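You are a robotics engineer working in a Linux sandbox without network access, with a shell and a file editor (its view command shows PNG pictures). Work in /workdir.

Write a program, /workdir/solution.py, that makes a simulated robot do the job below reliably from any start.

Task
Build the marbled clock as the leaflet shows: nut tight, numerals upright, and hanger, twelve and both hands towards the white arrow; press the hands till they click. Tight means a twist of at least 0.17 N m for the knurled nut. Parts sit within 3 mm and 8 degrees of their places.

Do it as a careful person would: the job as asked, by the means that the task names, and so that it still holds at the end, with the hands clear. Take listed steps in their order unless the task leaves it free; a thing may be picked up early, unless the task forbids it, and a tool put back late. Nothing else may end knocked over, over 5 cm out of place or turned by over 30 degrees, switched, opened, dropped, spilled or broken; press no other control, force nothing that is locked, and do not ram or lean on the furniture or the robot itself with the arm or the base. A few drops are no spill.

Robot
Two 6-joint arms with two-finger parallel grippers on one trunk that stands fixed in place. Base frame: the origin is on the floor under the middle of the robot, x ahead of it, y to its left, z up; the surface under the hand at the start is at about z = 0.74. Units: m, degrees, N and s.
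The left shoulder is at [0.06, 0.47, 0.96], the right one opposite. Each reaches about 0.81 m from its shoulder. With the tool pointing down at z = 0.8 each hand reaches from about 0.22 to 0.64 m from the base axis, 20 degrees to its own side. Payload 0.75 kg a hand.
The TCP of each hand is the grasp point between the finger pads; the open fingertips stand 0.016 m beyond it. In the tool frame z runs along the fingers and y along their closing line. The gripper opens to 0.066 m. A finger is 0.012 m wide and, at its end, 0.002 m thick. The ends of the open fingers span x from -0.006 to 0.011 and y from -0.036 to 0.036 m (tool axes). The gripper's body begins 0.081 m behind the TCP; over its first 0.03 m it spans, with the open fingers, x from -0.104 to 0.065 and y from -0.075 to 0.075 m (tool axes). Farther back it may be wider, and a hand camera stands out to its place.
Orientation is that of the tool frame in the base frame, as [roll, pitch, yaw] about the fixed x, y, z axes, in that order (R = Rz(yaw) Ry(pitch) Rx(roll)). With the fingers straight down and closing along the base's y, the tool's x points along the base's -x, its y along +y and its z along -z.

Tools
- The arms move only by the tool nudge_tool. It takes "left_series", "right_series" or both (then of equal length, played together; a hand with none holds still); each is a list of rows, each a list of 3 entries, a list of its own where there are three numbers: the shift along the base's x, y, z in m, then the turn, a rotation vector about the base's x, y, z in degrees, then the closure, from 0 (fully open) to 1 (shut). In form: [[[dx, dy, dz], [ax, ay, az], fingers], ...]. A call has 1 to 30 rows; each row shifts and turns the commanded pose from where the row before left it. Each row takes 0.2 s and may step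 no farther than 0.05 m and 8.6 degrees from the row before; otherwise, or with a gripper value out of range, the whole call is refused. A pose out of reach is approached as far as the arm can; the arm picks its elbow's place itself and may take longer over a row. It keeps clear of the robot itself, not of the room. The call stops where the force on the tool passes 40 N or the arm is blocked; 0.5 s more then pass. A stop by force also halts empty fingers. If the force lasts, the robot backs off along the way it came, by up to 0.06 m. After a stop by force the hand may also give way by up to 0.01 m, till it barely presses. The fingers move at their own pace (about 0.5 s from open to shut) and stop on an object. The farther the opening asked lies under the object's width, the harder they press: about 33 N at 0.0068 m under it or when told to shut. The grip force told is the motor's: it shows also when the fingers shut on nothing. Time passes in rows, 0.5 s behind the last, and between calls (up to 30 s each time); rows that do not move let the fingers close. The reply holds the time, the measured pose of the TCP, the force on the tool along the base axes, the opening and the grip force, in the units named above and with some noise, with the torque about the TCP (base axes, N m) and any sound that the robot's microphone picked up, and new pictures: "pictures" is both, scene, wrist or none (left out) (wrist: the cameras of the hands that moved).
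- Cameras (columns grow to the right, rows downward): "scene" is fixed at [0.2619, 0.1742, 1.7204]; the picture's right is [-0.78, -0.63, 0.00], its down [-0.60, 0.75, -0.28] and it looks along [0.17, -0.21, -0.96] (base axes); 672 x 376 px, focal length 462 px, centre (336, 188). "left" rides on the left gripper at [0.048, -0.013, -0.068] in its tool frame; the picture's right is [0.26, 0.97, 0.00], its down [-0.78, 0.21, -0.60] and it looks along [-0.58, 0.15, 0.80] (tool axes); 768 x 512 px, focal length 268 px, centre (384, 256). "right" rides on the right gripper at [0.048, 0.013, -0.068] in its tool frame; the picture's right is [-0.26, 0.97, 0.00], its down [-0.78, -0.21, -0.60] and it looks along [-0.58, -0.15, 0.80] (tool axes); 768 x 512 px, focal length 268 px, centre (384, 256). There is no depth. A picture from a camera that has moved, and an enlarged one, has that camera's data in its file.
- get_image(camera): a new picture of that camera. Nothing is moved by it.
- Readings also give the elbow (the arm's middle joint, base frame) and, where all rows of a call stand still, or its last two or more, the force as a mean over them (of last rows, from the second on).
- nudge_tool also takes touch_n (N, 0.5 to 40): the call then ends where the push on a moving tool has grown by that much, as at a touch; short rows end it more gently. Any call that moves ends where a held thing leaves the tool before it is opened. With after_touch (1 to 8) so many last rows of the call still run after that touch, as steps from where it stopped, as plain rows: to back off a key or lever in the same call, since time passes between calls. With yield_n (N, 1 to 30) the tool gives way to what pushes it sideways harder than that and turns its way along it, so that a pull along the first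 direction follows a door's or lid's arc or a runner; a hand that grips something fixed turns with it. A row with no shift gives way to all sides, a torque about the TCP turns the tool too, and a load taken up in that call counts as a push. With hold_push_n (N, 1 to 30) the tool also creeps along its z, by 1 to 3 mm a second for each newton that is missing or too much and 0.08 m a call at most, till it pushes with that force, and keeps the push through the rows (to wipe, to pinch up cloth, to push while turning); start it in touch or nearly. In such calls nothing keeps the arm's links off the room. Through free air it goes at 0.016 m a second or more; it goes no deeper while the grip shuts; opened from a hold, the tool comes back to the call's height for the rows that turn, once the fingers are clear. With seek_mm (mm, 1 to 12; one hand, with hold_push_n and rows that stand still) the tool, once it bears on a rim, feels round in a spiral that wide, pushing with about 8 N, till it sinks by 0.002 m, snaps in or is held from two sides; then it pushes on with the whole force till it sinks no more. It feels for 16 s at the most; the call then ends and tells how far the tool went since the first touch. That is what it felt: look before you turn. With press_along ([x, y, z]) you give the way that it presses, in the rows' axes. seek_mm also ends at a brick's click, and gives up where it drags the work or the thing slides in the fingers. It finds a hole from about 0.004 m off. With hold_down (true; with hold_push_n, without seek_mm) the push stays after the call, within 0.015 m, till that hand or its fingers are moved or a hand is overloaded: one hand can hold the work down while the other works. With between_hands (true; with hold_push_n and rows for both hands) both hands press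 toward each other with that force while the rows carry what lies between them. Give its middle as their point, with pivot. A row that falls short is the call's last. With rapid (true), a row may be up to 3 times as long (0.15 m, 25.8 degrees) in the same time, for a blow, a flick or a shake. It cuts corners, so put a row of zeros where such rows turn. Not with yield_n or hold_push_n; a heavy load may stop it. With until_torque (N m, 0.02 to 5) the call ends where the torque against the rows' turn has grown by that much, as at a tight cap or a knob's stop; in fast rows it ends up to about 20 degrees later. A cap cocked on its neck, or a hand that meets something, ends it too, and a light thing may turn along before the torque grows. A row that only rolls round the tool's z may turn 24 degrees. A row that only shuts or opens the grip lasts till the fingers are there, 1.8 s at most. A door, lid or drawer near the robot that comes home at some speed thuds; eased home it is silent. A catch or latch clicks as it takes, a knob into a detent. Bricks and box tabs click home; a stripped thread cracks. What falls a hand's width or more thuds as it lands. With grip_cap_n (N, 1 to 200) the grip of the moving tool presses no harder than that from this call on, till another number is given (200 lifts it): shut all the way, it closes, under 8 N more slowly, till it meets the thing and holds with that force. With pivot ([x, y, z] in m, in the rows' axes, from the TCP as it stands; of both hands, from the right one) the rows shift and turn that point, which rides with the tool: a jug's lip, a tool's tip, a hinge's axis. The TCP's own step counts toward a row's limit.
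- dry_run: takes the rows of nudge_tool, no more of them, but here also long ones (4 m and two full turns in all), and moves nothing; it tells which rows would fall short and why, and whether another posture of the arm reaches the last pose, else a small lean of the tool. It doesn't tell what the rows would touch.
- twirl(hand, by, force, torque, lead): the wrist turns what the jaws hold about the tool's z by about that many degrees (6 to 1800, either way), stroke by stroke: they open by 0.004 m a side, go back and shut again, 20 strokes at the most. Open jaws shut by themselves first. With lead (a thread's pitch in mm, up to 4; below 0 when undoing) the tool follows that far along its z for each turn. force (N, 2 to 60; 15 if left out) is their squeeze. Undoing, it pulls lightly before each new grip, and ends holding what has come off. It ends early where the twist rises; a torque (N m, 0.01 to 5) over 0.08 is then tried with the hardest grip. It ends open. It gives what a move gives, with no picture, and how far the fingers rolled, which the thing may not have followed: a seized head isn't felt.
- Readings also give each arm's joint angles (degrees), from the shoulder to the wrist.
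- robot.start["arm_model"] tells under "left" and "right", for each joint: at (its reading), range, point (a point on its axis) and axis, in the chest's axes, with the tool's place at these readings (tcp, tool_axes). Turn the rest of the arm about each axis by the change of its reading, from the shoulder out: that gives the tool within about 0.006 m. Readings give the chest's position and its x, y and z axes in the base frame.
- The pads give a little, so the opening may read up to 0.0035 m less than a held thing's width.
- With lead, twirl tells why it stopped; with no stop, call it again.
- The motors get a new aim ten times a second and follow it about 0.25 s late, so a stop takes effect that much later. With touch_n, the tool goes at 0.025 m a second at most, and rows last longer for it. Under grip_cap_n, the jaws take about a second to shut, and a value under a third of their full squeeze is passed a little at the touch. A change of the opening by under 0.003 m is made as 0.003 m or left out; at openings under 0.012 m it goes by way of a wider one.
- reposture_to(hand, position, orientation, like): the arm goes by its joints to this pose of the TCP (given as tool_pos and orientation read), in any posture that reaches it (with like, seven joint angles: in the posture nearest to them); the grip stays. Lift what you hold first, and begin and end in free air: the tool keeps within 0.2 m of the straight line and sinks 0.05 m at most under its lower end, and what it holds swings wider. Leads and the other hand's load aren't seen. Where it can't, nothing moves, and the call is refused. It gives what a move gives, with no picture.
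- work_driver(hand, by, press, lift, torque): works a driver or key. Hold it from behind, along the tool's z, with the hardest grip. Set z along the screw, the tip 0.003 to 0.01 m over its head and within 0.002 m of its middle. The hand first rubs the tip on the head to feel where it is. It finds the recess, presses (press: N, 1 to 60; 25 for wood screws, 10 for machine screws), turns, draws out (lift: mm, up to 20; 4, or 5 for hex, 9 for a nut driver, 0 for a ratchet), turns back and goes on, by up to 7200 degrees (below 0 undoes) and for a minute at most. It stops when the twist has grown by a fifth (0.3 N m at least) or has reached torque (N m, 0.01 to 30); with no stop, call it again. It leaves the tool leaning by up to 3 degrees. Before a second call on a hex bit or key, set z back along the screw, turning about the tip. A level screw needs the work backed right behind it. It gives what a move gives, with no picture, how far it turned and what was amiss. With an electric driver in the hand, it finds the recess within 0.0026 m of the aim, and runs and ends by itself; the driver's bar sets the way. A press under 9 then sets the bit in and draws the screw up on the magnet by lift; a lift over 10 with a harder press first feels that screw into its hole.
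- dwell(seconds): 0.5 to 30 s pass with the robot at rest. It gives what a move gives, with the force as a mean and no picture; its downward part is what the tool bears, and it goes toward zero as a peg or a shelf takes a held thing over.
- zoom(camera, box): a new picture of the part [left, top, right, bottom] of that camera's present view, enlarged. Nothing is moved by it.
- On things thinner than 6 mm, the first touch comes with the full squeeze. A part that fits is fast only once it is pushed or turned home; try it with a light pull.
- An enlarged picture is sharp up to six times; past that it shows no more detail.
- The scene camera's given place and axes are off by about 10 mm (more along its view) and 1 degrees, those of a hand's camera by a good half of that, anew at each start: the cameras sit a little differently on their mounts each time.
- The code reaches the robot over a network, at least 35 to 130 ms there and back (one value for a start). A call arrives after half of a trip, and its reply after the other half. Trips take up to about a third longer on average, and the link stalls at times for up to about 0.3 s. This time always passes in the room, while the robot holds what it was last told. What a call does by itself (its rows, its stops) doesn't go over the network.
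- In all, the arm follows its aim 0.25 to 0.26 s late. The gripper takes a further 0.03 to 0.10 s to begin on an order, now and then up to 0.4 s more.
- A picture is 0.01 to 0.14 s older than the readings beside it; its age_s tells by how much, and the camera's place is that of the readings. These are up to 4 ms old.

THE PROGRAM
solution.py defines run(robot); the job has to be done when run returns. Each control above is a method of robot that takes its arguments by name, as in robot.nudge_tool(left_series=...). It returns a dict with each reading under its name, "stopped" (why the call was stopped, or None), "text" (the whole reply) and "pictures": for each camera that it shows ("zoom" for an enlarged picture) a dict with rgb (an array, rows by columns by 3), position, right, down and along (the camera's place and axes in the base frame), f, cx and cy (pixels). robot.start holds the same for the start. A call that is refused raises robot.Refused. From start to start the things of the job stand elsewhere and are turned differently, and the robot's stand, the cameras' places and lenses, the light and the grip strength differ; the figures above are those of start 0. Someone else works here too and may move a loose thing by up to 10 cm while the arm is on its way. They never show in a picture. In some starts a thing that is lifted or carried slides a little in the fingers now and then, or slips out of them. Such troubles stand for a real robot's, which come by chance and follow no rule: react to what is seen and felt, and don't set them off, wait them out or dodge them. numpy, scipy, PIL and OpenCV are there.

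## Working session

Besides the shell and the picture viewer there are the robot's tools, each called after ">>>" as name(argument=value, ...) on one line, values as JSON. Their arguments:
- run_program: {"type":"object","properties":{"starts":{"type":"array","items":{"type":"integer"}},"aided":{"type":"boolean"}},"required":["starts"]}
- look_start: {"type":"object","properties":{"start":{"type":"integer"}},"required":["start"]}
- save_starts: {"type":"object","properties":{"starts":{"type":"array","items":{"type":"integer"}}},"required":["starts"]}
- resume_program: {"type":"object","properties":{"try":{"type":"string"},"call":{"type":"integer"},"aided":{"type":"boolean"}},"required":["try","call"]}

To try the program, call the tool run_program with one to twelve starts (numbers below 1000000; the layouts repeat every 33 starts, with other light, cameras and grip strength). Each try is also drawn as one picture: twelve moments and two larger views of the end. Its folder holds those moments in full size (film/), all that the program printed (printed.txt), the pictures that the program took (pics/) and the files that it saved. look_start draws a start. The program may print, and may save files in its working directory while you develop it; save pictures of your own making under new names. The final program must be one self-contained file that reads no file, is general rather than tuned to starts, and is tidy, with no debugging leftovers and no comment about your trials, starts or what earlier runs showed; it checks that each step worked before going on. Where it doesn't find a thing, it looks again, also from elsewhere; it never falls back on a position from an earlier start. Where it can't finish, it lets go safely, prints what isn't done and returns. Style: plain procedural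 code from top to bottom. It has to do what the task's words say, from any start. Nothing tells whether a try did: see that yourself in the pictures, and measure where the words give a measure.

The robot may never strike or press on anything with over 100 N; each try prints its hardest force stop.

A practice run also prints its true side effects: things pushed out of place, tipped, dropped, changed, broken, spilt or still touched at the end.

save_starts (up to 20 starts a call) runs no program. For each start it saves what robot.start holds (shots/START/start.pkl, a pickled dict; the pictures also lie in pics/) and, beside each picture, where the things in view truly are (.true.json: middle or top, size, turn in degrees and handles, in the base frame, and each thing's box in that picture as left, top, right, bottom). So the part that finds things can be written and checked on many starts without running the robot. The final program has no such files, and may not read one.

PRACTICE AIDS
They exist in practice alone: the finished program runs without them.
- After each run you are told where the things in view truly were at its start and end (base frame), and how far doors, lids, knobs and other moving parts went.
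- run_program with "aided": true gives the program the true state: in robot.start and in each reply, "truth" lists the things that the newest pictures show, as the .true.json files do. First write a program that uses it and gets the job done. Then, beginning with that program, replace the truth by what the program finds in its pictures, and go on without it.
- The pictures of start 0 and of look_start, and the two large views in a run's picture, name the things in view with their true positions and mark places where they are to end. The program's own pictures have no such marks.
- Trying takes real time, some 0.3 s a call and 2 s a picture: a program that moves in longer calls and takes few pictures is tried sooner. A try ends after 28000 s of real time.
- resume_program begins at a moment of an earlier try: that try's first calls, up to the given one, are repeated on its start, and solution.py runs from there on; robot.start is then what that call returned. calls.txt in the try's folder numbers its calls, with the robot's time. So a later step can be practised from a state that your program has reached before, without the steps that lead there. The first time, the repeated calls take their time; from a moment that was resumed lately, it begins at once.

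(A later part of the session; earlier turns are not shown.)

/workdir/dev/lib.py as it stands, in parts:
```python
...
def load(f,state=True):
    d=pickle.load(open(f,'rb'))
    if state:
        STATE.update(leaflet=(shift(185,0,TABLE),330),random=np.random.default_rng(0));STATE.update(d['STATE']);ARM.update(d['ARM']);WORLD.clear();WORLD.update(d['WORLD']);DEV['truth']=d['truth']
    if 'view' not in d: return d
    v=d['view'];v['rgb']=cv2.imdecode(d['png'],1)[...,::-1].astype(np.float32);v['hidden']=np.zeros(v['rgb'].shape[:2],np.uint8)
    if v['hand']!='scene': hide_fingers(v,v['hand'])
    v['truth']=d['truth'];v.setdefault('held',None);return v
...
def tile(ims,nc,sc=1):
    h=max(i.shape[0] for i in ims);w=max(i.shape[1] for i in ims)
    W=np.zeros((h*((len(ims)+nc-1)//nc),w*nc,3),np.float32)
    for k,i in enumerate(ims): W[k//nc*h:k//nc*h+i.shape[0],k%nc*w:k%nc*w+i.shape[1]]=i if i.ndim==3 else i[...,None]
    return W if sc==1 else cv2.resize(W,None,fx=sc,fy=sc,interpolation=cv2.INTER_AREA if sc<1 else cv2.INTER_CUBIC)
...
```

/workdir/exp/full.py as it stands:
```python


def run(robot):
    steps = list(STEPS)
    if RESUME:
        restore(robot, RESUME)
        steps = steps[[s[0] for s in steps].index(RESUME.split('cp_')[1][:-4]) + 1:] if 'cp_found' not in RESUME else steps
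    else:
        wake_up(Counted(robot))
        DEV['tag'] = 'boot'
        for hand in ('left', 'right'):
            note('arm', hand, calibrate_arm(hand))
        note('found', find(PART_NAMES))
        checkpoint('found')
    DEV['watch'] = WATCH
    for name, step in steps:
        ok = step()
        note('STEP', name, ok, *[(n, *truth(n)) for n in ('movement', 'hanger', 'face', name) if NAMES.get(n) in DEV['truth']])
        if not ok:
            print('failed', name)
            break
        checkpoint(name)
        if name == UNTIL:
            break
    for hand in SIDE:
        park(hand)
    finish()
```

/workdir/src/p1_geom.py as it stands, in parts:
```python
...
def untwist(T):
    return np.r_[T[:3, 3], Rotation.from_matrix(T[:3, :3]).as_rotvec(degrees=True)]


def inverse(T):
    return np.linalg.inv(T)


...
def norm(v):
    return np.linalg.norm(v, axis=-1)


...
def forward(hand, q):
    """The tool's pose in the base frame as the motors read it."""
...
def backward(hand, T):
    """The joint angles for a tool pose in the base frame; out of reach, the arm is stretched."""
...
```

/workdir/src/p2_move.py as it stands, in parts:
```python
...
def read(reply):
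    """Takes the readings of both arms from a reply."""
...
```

```bash
cd /workdir && cat > /tmp/a.py <<'E'
exec(open('/workdir/dev/lib.py').read())
for run in ['037_start27','031_start27','031_start14','031_start4','031_start0','031_start24','031_start21']:
    out={'left':[],'right':[]}
    for f in sorted(glob.glob('runs/%s/v*.pkl'%run))[::3]:
        d=pickle.load(open(f,'rb')); v=d['view']; h=v['hand']
        if h=='scene': continue
        a=d['ARM'][h]
        out[h].append(np.r_[untwist(inverse(a['read'])@forward(h,v['q'])), untwist(inverse(a['read'])@forward(h,backward(h,a['read'])))[:3]])
    for h in out:
        if out[h]: print(run,h,len(out[h]),np.median(out[h],0),'sd',np.std(out[h],0)[:6])
d=pickle.load(open('runs/037_start27/v006.pkl','rb')); a=d['ARM']['left']; print(untwist(a['given_mount']), a['q'], backward('left',a['read']))
E
python3 /tmp/a.py
```

```text
037_start27 left 23 [-2.24 -0.89 -0.68 -0.11 -0.03 -0.03 -0.    0.    0.  ] sd [0.26 0.25 0.22 0.03 0.03 0.03]
031_start27 left 65 [-1.91 -0.95 -0.61 -0.1  -0.01 -0.03  0.    0.    0.  ] sd [0.46 0.79 0.32 0.05 0.07 0.05]
031_start27 right 36 [ 1.07  0.05  0.38 -0.03 -0.01 -0.04 -0.    0.    0.  ] sd [0.3  0.23 0.23 0.06 0.04 0.05]
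031_start14 left 21 [-0.47 -1.09 -0.34 -0.2   0.    0.04  0.    0.    0.  ] sd [0.4  0.49 0.26 0.07 0.08 0.05]
031_start14 right 40 [ 0.35  0.71 -0.02 -0.13 -0.04 -0.07 -0.    0.    0.  ] sd [0.37 0.33 0.32 0.07 0.06 0.07]
031_start4 left 38 [-0.47 -1.61 -0.47 -0.03 -0.14  0.   -0.    0.    0.  ] sd [0.74 0.84 0.42 0.05 0.08 0.07]
031_start4 right 38 [ 0.34  0.6  -0.34  0.02 -0.02  0.04  0.    0.    0.  ] sd [0.45 0.29 0.39 0.07 0.08 0.06]
031_start0 left 13 [ 1.19 -0.74  0.44 -0.08  0.07  0.04  0.    0.    0.  ] sd [0.27 0.4  0.29 0.07 0.07 0.08]
031_start0 right 85 [-0.12  0.67 -0.26 -0.09  0.03 -0.04  0.    0.    0.  ] sd [0.37 0.35 0.31 0.05 0.06 0.04]
031_start24 left 15 [-1.45  1.43  0.07  0.2  -0.03  0.03 -0.   -0.    0.  ] sd [0.77 0.29 0.39 0.05 0.07 0.06]
031_start24 right 22 [ 0.43 -1.15  0.31  0.22 -0.    0.01 -0.    0.    0.  ] sd [0.35 0.45 0.25 0.08 0.06 0.11]
031_start21 left 18 [-1.27  1.39 -0.07  0.2   0.05  0.05 -0.   -0.    0.  ] sd [0.24 0.28 0.2  0.05 0.09 0.06]
031_start21 right 31 [ 0.29 -0.29  0.08  0.14  0.02  0.03 -0.    0.    0.  ] sd [0.29 0.39 0.24 0.1  0.08 0.05]
[ 48.6  -12.03 -67.4  -31.09 -24.02  72.42] [  43.99   36.13   86.14  -16.09   34.53 -145.73] [  43.98   36.51   85.31  -16.1    35.14 -145.84]
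```

```bash
cd /workdir && cat > /tmp/a.py <<'E'
exec(open('/workdir/dev/lib.py').read())
for run in ['031_start27','031_start14','031_start4','031_start0','031_start24']:
    out={'left':[],'right':[]}
    for f in sorted(glob.glob('runs/%s/v*.pkl'%run))[::2]:
        d=pickle.load(open(f,'rb')); v=d['view']; h=v['hand']
        if h=='scene': continue
        a=d['ARM'][h]
        out[h].append((a['read'],forward(h,v['q'])@a['given_mount'],a['given_mount']))
    for h in out:
        R=np.array([o[0] for o in out[h]]); C=np.array([o[1] for o in out[h]])
        y=(C[:,:3,3]-R[:,:3,3]).ravel()
        A1=R[:,:3,:3].reshape(-1,3); A2=np.hstack([A1,np.tile(np.eye(3),(len(R),1))])
        x1=np.linalg.lstsq(A1,y,rcond=None)[0]; x2=np.linalg.lstsq(A2,y,rcond=None)[0]
        print(run,h,len(R),'start',out[h][0][2][:3,3],'tool only',x1,np.std(y-A1@x1).round(2),'| both',x2,np.std(y-A2@x2).round(2))
E
python3 /tmp/a.py; cat start0/pics/000_left.json; ls runs/031_start27/pics | head -3; cat runs/031_start27/pics/$(ls runs/031_start27/pics | grep json | head -1)
```

```text
031_start27 left 100 start [ 48.6  -12.03 -67.4 ] tool only [ 46.68 -12.93 -67.93] 0.6 | both [ 47.61 -12.59 -68.    -0.98   0.81  -0.54] 0.23
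031_start27 right 51 start [ 47.09  12.75 -68.48] tool only [ 48.04  12.75 -68.08] 0.28 | both [ 47.52  12.55 -67.79   0.39  -0.1    0.54] 0.25
031_start14 left 29 start [ 47.46 -11.53 -67.48] tool only [ 46.99 -12.91 -67.81] 0.39 | both [ 47.69 -12.59 -68.15   0.07   0.79  -0.64] 0.25
031_start14 right 62 start [ 48.07  12.47 -67.56] tool only [ 48.38  12.99 -67.54] 0.33 | both [ 48.23  12.77 -67.28   0.12  -0.27   0.31] 0.31
031_start4 left 58 start [ 47.08 -11.41 -67.32] tool only [ 46.99 -13.   -67.77] 0.54 | both [ 47.65 -12.63 -68.01   0.18   1.08  -0.54] 0.3
031_start4 right 56 start [ 47.4   12.16 -67.99] tool only [ 47.71  12.87 -68.34] 0.37 | both [ 47.59  12.6  -67.85   0.06  -0.38   0.48] 0.34
031_start0 left 19 start [ 46.82 -12.36 -67.72] tool only [ 47.89 -12.95 -67.27] 0.34 | both [ 48.17 -12.58 -68.58   0.56   0.5   -1.25] 0.25
031_start0 right 128 start [ 47.65  12.15 -67.91] tool only [ 47.52  12.7  -68.23] 0.3 | both [ 47.84  12.55 -68.44  -0.14  -0.29  -0.35] 0.28
031_start24 left 22 start [ 48.41 -13.42 -67.54] tool only [ 47.42 -11.77 -67.58] 0.45 | both [ 47.34 -12.57 -67.62  -0.73  -0.85   0.04] 0.25
031_start24 right 33 start [ 47.56  12.95 -68.56] tool only [ 47.99  12.21 -68.16] 0.33 | both [ 47.53  12.65 -67.77   0.16   0.49   0.6 ] 0.3
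{"position": [0.2972, 0.0712, 1.0906], "right": [-0.2521, 0.9674, 0.0223], "down": [0.7854, 0.1911, 0.5888], "along": [0.5653, 0.1659, -0.808], "f": 267.8, "cx": 384.0, "cy": 256.0, "age_s": 0.114}000_left.json
000_left.png
000_right.json
{"position": [0.3137, 0.1964, 1.0633], "right": [-0.2524, 0.9675, 0.0158], "down": [0.7848, 0.1951, 0.5883], "along": [0.5661, 0.1608, -0.8085], "f": 267.8, "cx": 384.0, "cy": 256.0, "age_s": 0.046}
```

```bash
cd /workdir && cat > /tmp/a.py <<'E'
exec(open('/workdir/dev/lib.py').read())
for run in ['031_start27','031_start14']:
    last=None;out=[]
    for f in sorted(glob.glob('runs/%s/v*.pkl'%run)):
        d=pickle.load(open(f,'rb')); v=d['view']; h=v['hand']
        if last and last[0]==h and last[1]==d['STATE']['time']:
            out.append(untwist(inverse(last[2])@forward(h,v['q'])))
        last=h,d['STATE']['time'],forward(h,v['q'])
    out=np.array(out);print(len(out),out.std(0),abs(out).max(0),np.percentile(norm(out[:,:3]),[50,90,99]))
E
python3 /tmp/a.py
```

```text
109 [0.17 0.19 0.14 0.03 0.03 0.04] [0.77 0.91 0.42 0.15 0.16 0.26] [0.19 0.42 0.84]
71 [0.17 0.17 0.19 0.03 0.03 0.04] [0.7  0.89 1.06 0.11 0.12 0.13] [0.16 0.43 1.03]
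```

```bash
cd /workdir && wc -l src/*.py exp/common.py exp/full.py && cat go.sh build.sh && cat src/p1_geom.py src/p2_move.py
```

```text
   59 src/dev_hooks.py
  180 src/p1_geom.py
  212 src/p2_move.py
  433 src/p3_calib.py
  164 src/p4_models.py
  237 src/p5_see.py
   59 src/p6_face.py
  151 src/p7_find.py
  161 src/p8_plan.py
  223 src/p9a_handle.py
  175 src/p9b_job.py
   48 exp/common.py
   27 exp/full.py
 2129 total
#!/bin/bash
# go.sh [resume checkpoint] [until] [watch]
cd /workdir; printf "\nRESUME, UNTIL, WATCH = '%s', '%s', %s\n" "$1" "$2" "${3:-False}" > /tmp/cfg.py
./build.sh "exp/common.py /tmp/cfg.py exp/full.py"
#!/bin/bash
# usage: build.sh [experiment.py]   -> solution.py (development build)
cd /workdir
cat src/p[0-9]*.py src/dev_hooks.py $1 > solution.py
python3 -c "import ast;ast.parse(open('/workdir/solution.py').read())"
"""Builds the marbled clock with two arms.

Lengths are in mm and angles in degrees. Poses are 4 x 4 matrices in the board's frame: the origin
lies under the shaft, x points the way of the white arrow, and z is the height over the floor.
"""
import itertools
import re

import cv2
import numpy as np
from scipy import ndimage
from scipy.spatial.transform import Rotation
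import pickle, time  #DEV


# ---------------------------------------------------------------- geometry

def frame(rotation=np.eye(3), position=(0, 0, 0)):
    T = np.zeros(np.broadcast_shapes(np.shape(rotation)[:-2], np.shape(position)[:-1]) + (4, 4))
    T[..., :3, :3], T[..., :3, 3], T[..., 3, 3] = rotation, position, 1
    return T


def vector(*parts):
    return np.stack(np.broadcast_arrays(*parts), -1).astype(float)


def shift(x, y, z):
    return frame(position=vector(x, y, z))


def turn(axis, angle):
    """The pose turned by an angle about axis 0 (x), 1 (y) or 2 (z)."""
    c, s = np.cos(np.radians(angle)), np.sin(np.radians(angle))
    i, j = (axis + 1) % 3, (axis + 2) % 3
    T = np.zeros(np.shape(angle) + (4, 4))
    T[..., i, i], T[..., i, j], T[..., j, i], T[..., j, j] = c, -s, s, c
    T[..., axis, axis] = T[..., 3, 3] = 1
    return T


def twist(v):
    """The pose given by a shift v[:3] and a rotation vector v[3:]."""
    return frame(cv2.Rodrigues(np.radians(v[3:6], dtype=float))[0], v[:3])


def untwist(T):
    return np.r_[T[:3, 3], Rotation.from_matrix(T[:3, :3]).as_rotvec(degrees=True)]


def inverse(T):
    return np.linalg.inv(T)


def apply(T, points):
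    """Carries points by a pose; with a stack of poses, by each of them."""
    offset = T[..., :3, 3] if np.ndim(points) == 1 else T[..., None, :3, 3]
    return np.asarray(points) @ np.swapaxes(T[..., :3, :3], -1, -2) + offset


def raised(T, height):
    return shift(0, 0, height) @ T


def wrap(angle):
    return (angle + 180) % 360 - 180


def bearing(v):
    return np.degrees(np.arctan2(v[..., 1], v[..., 0]))


def slope(v):
    """The angle between a direction and straight up."""
    return np.degrees(np.arctan2(norm(v[..., :2]), v[..., 2]))


def norm(v):
    return np.linalg.norm(v, axis=-1)


def ring(radius, z, count=24, x=0.0, y=0.0):
    a = np.arange(count) * 2 * np.pi / count
    return np.c_[x + radius * np.cos(a), y + radius * np.sin(a), np.full(count, float(z))]


def rectangle(x0, x1, y0, y1, z):
    return np.array([[x0, y0, z], [x1, y0, z], [x1, y1, z], [x0, y1, z]], float)


# ---------------------------------------------------------------- the arms

SIDE = {'right': 1.0, 'left': -1.0}
OTHER = {'right': 'left', 'left': 'right'}
SHOULDER = {'right': np.array([60.0, -470.0, 960.0]), 'left': np.array([60.0, 470.0, 960.0])}
UPPER_ARM, FOREARM, HAND, KNEE = 305.85, 300.0, 199.7, 11.227
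JOINT_LOW = np.array([-170, -100, 22, -165, 12, -169])
JOINT_HIGH = np.array([170, 70, 160, 165, 121, 169])
WIDEST = 66.0

STATE = {}   # the robot and the board's place
ARM = {}     # per arm: readings, command, calibration
WORLD = {}   # per part: its pose as last seen


def arccos(x):
    return np.degrees(np.arccos(np.clip(x, -1, 1)))


def forward(hand, q):
    """The tool's pose in the base frame as the motors read it."""
    s, q = SIDE[hand], np.moveaxis(q, -1, 0)
    waist = turn(2, s * q[0])
    fore = waist @ turn(1, q[1] + q[2] - 90)
    T = fore @ turn(0, s * q[3]) @ turn(1, q[4]) @ turn(0, s * q[5]) @ turn(1, 90)
    upper = (waist @ turn(1, q[1] + KNEE))[..., :3, 2]
    T[..., :3, 3] = SHOULDER[hand] + UPPER_ARM * upper + FOREARM * fore[..., :3, 0] + HAND * T[..., :3, 2]
    return T


def backward(hand, T):
    """The joint angles for a tool pose in the base frame; out of reach, the arm is stretched."""
    s = SIDE[hand]
    wrist = T[..., :3, 3] - HAND * T[..., :3, 2] - SHOULDER[hand]
    d = norm(wrist)
    bend = arccos((d * d - UPPER_ARM ** 2 - FOREARM ** 2) / (2 * UPPER_ARM * FOREARM))
    rise = arccos((d * d + UPPER_ARM ** 2 - FOREARM ** 2) / (2 * UPPER_ARM * d))
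    q1, q2 = slope(wrist) - rise - KNEE, bend + KNEE
    M = turn(1, 90 - q1 - q2) @ turn(2, -bearing(wrist)) @ T @ turn(1, -90)
    return vector(s * bearing(wrist), q1, q2, s * bearing(vector(-M[..., 2, 0], M[..., 1, 0])),
                  arccos(M[..., 0, 0]), s * bearing(M[..., 0, [2, 1]]))


def arm_errors(hand, x):
    """Splits an arm's calibration into the stand's pose, the joints' offsets and the tool's offset."""
    stand = shift(*SHOULDER[hand]) @ twist(x[:6]) @ shift(*-SHOULDER[hand])
    return STATE['board_from_base'] @ stand, x[6:12], twist(x[12:18] + x[18:24])


def tool_at(hand, q, x=None):
    """Where the tool truly is, in the board's frame, when the motors read q."""
    stand, offsets, tool = arm_errors(hand, ARM[hand]['x'] if x is None else x)
    return stand @ forward(hand, q + offsets) @ tool


def joints_for(hand, T):
    """What the motors read when the tool truly is at T."""
    stand, offsets, tool = ARM[hand]['errors']
    return backward(hand, inverse(stand) @ T @ inverse(tool)) - offsets


def tool(hand):
    return tool_at(hand, ARM[hand]['q'])


TIP = np.array([3.5, 0.0, 16.0])   # the middle of the fingertips' edge in the tool's frame


def pinch(point, heading, lean):
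    """The tool's pose with its fingertips at a point.

    The camera's side faces the heading, and the fingers lean that way; at a lean of 30 degrees the
    camera is straight over the fingertips.
    """
    return frame(position=point) @ turn(2, heading) @ turn(1, -lean) @ turn(0, 180) @ shift(*-TIP)


def fingertips(T):
    return apply(T, TIP)


def finger_hull(opening, side, length=22.0):
    """The corners of the end of one finger in the tool's frame."""
    return np.array([[x, side * (opening / 2 + y), 16 - d] for d in (0, length)
                     for x in (-1.5 - 0.344 * d, 8.43 + 0.196 * d)
                     for y in (-0.07 + 0.091 * d, 1.59 + 0.449 * d)])


FINGER_ROOT = np.array([[x, y, z] for z, xs, ys in ((-18, (-13, 15), (5, 17)), (-27, (-18, 18), (7, 33)),
                                                    (-65, (-28, 25), (8, 60))) for x in xs for y in ys], float)


# ---------------------------------------------------------------- moving

# A joint stays put until its command has moved through this much slack, either way.
SLACK = np.array([0.18, 0.72, 0.35, 0.07, 0.1, 0.18])
SAG = np.array([0.0, -1.1, -0.4, 0.0, -0.3, 0.0])
TRAVEL_HEIGHT = 842.0


def read(reply):
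    """Takes the readings of both arms from a reply."""
    for hand, arm in ARM.items():
        if hand + '_tool_pos' not in reply:
            continue
        rotation = Rotation.from_euler('xyz', reply[hand + '_orientation'], degrees=True).as_matrix()
        arm['read'] = frame(rotation, np.array(reply[hand + '_tool_pos']) * 1000)
        arm['q'] = backward(hand, arm['read'])
        arm['opening'] = reply[hand + '_opening'] * 1000
        arm['squeeze'] = reply[hand + '_grip_force']
        arm['force'] = np.array(reply[hand + '_wrist_force'])
        if arm['holds'] and re.search('heard:.*(snap|click)', reply['text']):
            STATE['clicked'].add(arm['holds'])
    STATE['time'] = reply['time']  #DEV
    return reply


def rows_to(hand, goal):
    """The rows of nudge_tool that lead the joints' command to a goal; what rounding leaves over is carried on."""
    arm = ARM[hand]
    for count in itertools.count(1):
        poses = [forward(hand, q) for q in np.linspace(arm['command'], goal, count + 1)]
        if all(norm(step[:3]) < 45 and norm(step[3:]) < 8.3
               for step in (untwist(inverse(A) @ B) for A, B in zip(poses, poses[1:]))):
            break
    rows = []
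    for T in poses[1:]:
        step = np.round(T[:3, 3] - arm['sent'][:3, 3], 1)
        rotation = np.round(untwist(T @ inverse(arm['sent']))[3:], 2)
        arm['sent'] = frame(twist(np.r_[0, 0, 0, rotation])[:3, :3] @ arm['sent'][:3, :3], arm['sent'][:3, 3] + step)
        rows.append([list(step / 1000), list(rotation), float(1 - arm['asked'] / WIDEST)])
    arm['slack'] = np.clip(arm['slack'] + goal - arm['command'], -SLACK, SLACK)
    arm['command'] = goal
    return rows


def assume_command(hand, command, in_step):
    arm = ARM[hand]
    arm['command'], arm['sent'], arm['in_step'] = command, forward(hand, command), in_step


def send(hand, commands, free=True, **options):
    """Leads the joints' command through a list of values. A free move ends with nothing in the tool's way."""
    arm = ARM[hand]
    rows = [row for goal in commands for row in rows_to(hand, np.clip(goal, JOINT_LOW, JOINT_HIGH))]
    for first in range(0, len(rows), 30):
        reply = read(STATE['robot'].nudge_tool(**{hand + '_series': rows[first:first + 30]}, **options))
        trace('send', hand, reply, len(rows), options)  #DEV
        if reply['stopped']:
            assume_command(hand, arm['q'] + arm['lag'] + arm['slack'], False)
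            return reply
    behind = arm['command'] - arm['slack'] - arm['q'] - arm['lag']
    if free and abs(behind).max() < 3:
        arm['lag'] += 0.7 * behind
    elif free:
        note('BEHIND', hand, behind, arm['q'])  #DEV
        arm['in_step'] = False
    return reply


def commands_along(hand, path):
    """The commands that make the joints follow a path, with their slack taken up ahead of each move."""
    arm = ARM[hand]
    slack, last, commands = arm['slack'], arm['command'] - arm['lag'] - arm['slack'], []
    for q in path:
        step = q - last
        moving = abs(step) > 0.02
        slack = np.where(moving, np.sign(step) * SLACK, slack)
        last = np.where(moving, q, last)
        commands.append(last + arm['lag'] + slack)
    return commands


def line(hand, A, B, step):
    """The joint angles along the straight line from tool pose A to B, without A itself."""
    a, b = fingertips(A), fingertips(B)
    rotation = untwist(inverse(A) @ B)[3:]
    count = int(max(1, np.ceil(norm(b - a) / step), np.ceil(norm(rotation) / min(step, 8))))
    path = []
    for t in np.arange(1, count + 1) / count:
        R = (A @ twist(np.r_[0, 0, 0, rotation * t]))[:3, :3]
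        path.append(joints_for(hand, frame(R, a + (b - a) * t - R @ TIP)))
    return path


def aim(hand):
    """The pose that the tool would have if nothing were in its way."""
    arm = ARM[hand]
    return tool_at(hand, arm['command'] - arm['lag'] - arm['slack'])


def glide(hand, T, step=8.0, free=True, **options):
    """Moves straight to T by so many mm a row."""
    return send(hand, commands_along(hand, line(hand, aim(hand), T, step)), free, **options)


def set_posture(hand, q):
    """Goes to the joint angles q in free air and makes the command known again."""
    arm = ARM[hand]
    T = forward(hand, q + SAG)
    orientation = Rotation.from_matrix(T[:3, :3]).as_euler('xyz', degrees=True)
    try:
        reply = read(STATE['robot'].reposture_to(hand=hand, position=list(T[:3, 3] / 1000),
                                                 orientation=list(orientation), like=list(np.insert(q + SAG, 2, 0))))
    except STATE['robot'].Refused:
        note('REFUSED', hand, q)  #DEV
        return
    trace('posture', hand, reply)  #DEV
    assume_command(hand, q + SAG, True)
    arm['lag'] = SAG.copy()
    arm['slack'] = np.clip(q - arm['q'], -SLACK, SLACK)


def at_height(T, height):
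    return raised(T, max(0.0, height - fingertips(T)[2]))


def off_leaflet(T):
    """The tool's pose drawn back as far as the gripper needs to pass the leaflet."""
    foot, half = STATE['leaflet']
    x, y, z = apply(inverse(foot) @ T, GRIPPER).T
    return shift(-((x + 12 - LEAFLET_LEAN * z) * (abs(y) < half + 20) * (z < 280)).max(initial=0), 0, 0) @ T


def travel(hand, T, height=TRAVEL_HEIGHT):
    """Goes up, over everything on the table and straight down to T."""
    arm = ARM[hand]
    here = aim(hand)
    if norm(untwist(inverse(here) @ T)[3:]) < 12 and norm((fingertips(here) - fingertips(T))[:2]) < 10:
        return glide(hand, T, 15)
    over_here, over_there = at_height(here, height), at_height(T, height)
    path = line(hand, here, over_here, 20)
    if not arm['in_step']:
        send(hand, commands_along(hand, path))
        set_posture(hand, path[-1])
        path = path[-1:]
    start, goal = path[-1], joints_for(hand, over_there)
    path.append(start)
    count = int(np.ceil(abs((goal - start) / [4, 4, 5, 8, 8, 8]).max())) + 1
    for q in np.linspace(start, goal, count + 1)[1:]:
        between = tool_at(hand, q)
        clear = off_leaflet(at_height(between, height - 1))
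        path.append(q if np.allclose(clear, between) else joints_for(hand, clear))
    if fingertips(T)[2] < height:
        path += [goal] + line(hand, over_there, T, 12)
    else:
        path[-1] = goal
    return send(hand, commands_along(hand, path))


def set_opening(hand, opening, free=True, **options):
    """Opens or shuts the fingers where the tool stands."""
    ARM[hand]['asked'] = opening
    return send(hand, [ARM[hand]['command']], free, **options)


def miss(hand, T):
    """How far the fingertips are from where they would be at T."""
    return fingertips(T) - fingertips(tool(hand))


def trim(hand, T, tolerance=0.3, tries=4):
    """Brings the fingertips over their place in T by bending the wrist, which has the least slack."""
    arm = ARM[hand]
    for _ in range(tries):
        error = miss(hand, T)[:2]
        if norm(error) < tolerance:
            return True
        here = fingertips(tool(hand))
        J = np.array([fingertips(tool_at(hand, arm['q'] + 0.1 * e)) - here for e in np.eye(6)[3:5]]).T[:2] / 0.1
        q = arm['command'] - arm['lag'] - arm['slack']
        q[3:5] += np.linalg.solve(J.T @ J + 0.05 * np.eye(2), J.T @ error)
        send(hand, commands_along(hand, [q]))
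    return norm(miss(hand, T)[:2]) < tolerance


def park(hand):
    """Swings an arm out to its own side, high over the table."""
    arm = ARM[hand]
    if arm['parked']:
        return
    q = np.array([-5.0, -9.0, 108.0, 0.0, 75.0, np.clip(arm['q'][5], -150, 150)])
    travel(hand, tool_at(hand, q), max(TRAVEL_HEIGHT + 40, min(fingertips(tool(hand))[2], 950)))
    arm['parked'] = True


def use(hand):
    """Clears the table for one arm."""
    park(OTHER[hand])
    ARM[hand]['parked'] = False


STIFFNESS = np.array([43, 265, 227, 10.4, 37, 10.4])   # of the joints, in N m a radian


def yield_for(hand, point, force):
    """How far the joints' command must lead them for a point of the tool to push with a force."""
    q = ARM[hand]['q']
    here = apply(tool_at(hand, q), point)
    levers = np.array([apply(tool_at(hand, q + 0.1 * e), point) - here for e in np.eye(6)]) / np.radians(0.1) / 1000
    lead = np.degrees(levers @ force / STIFFNESS)
    return lead + np.clip(3 * lead, -SLACK, SLACK)
```

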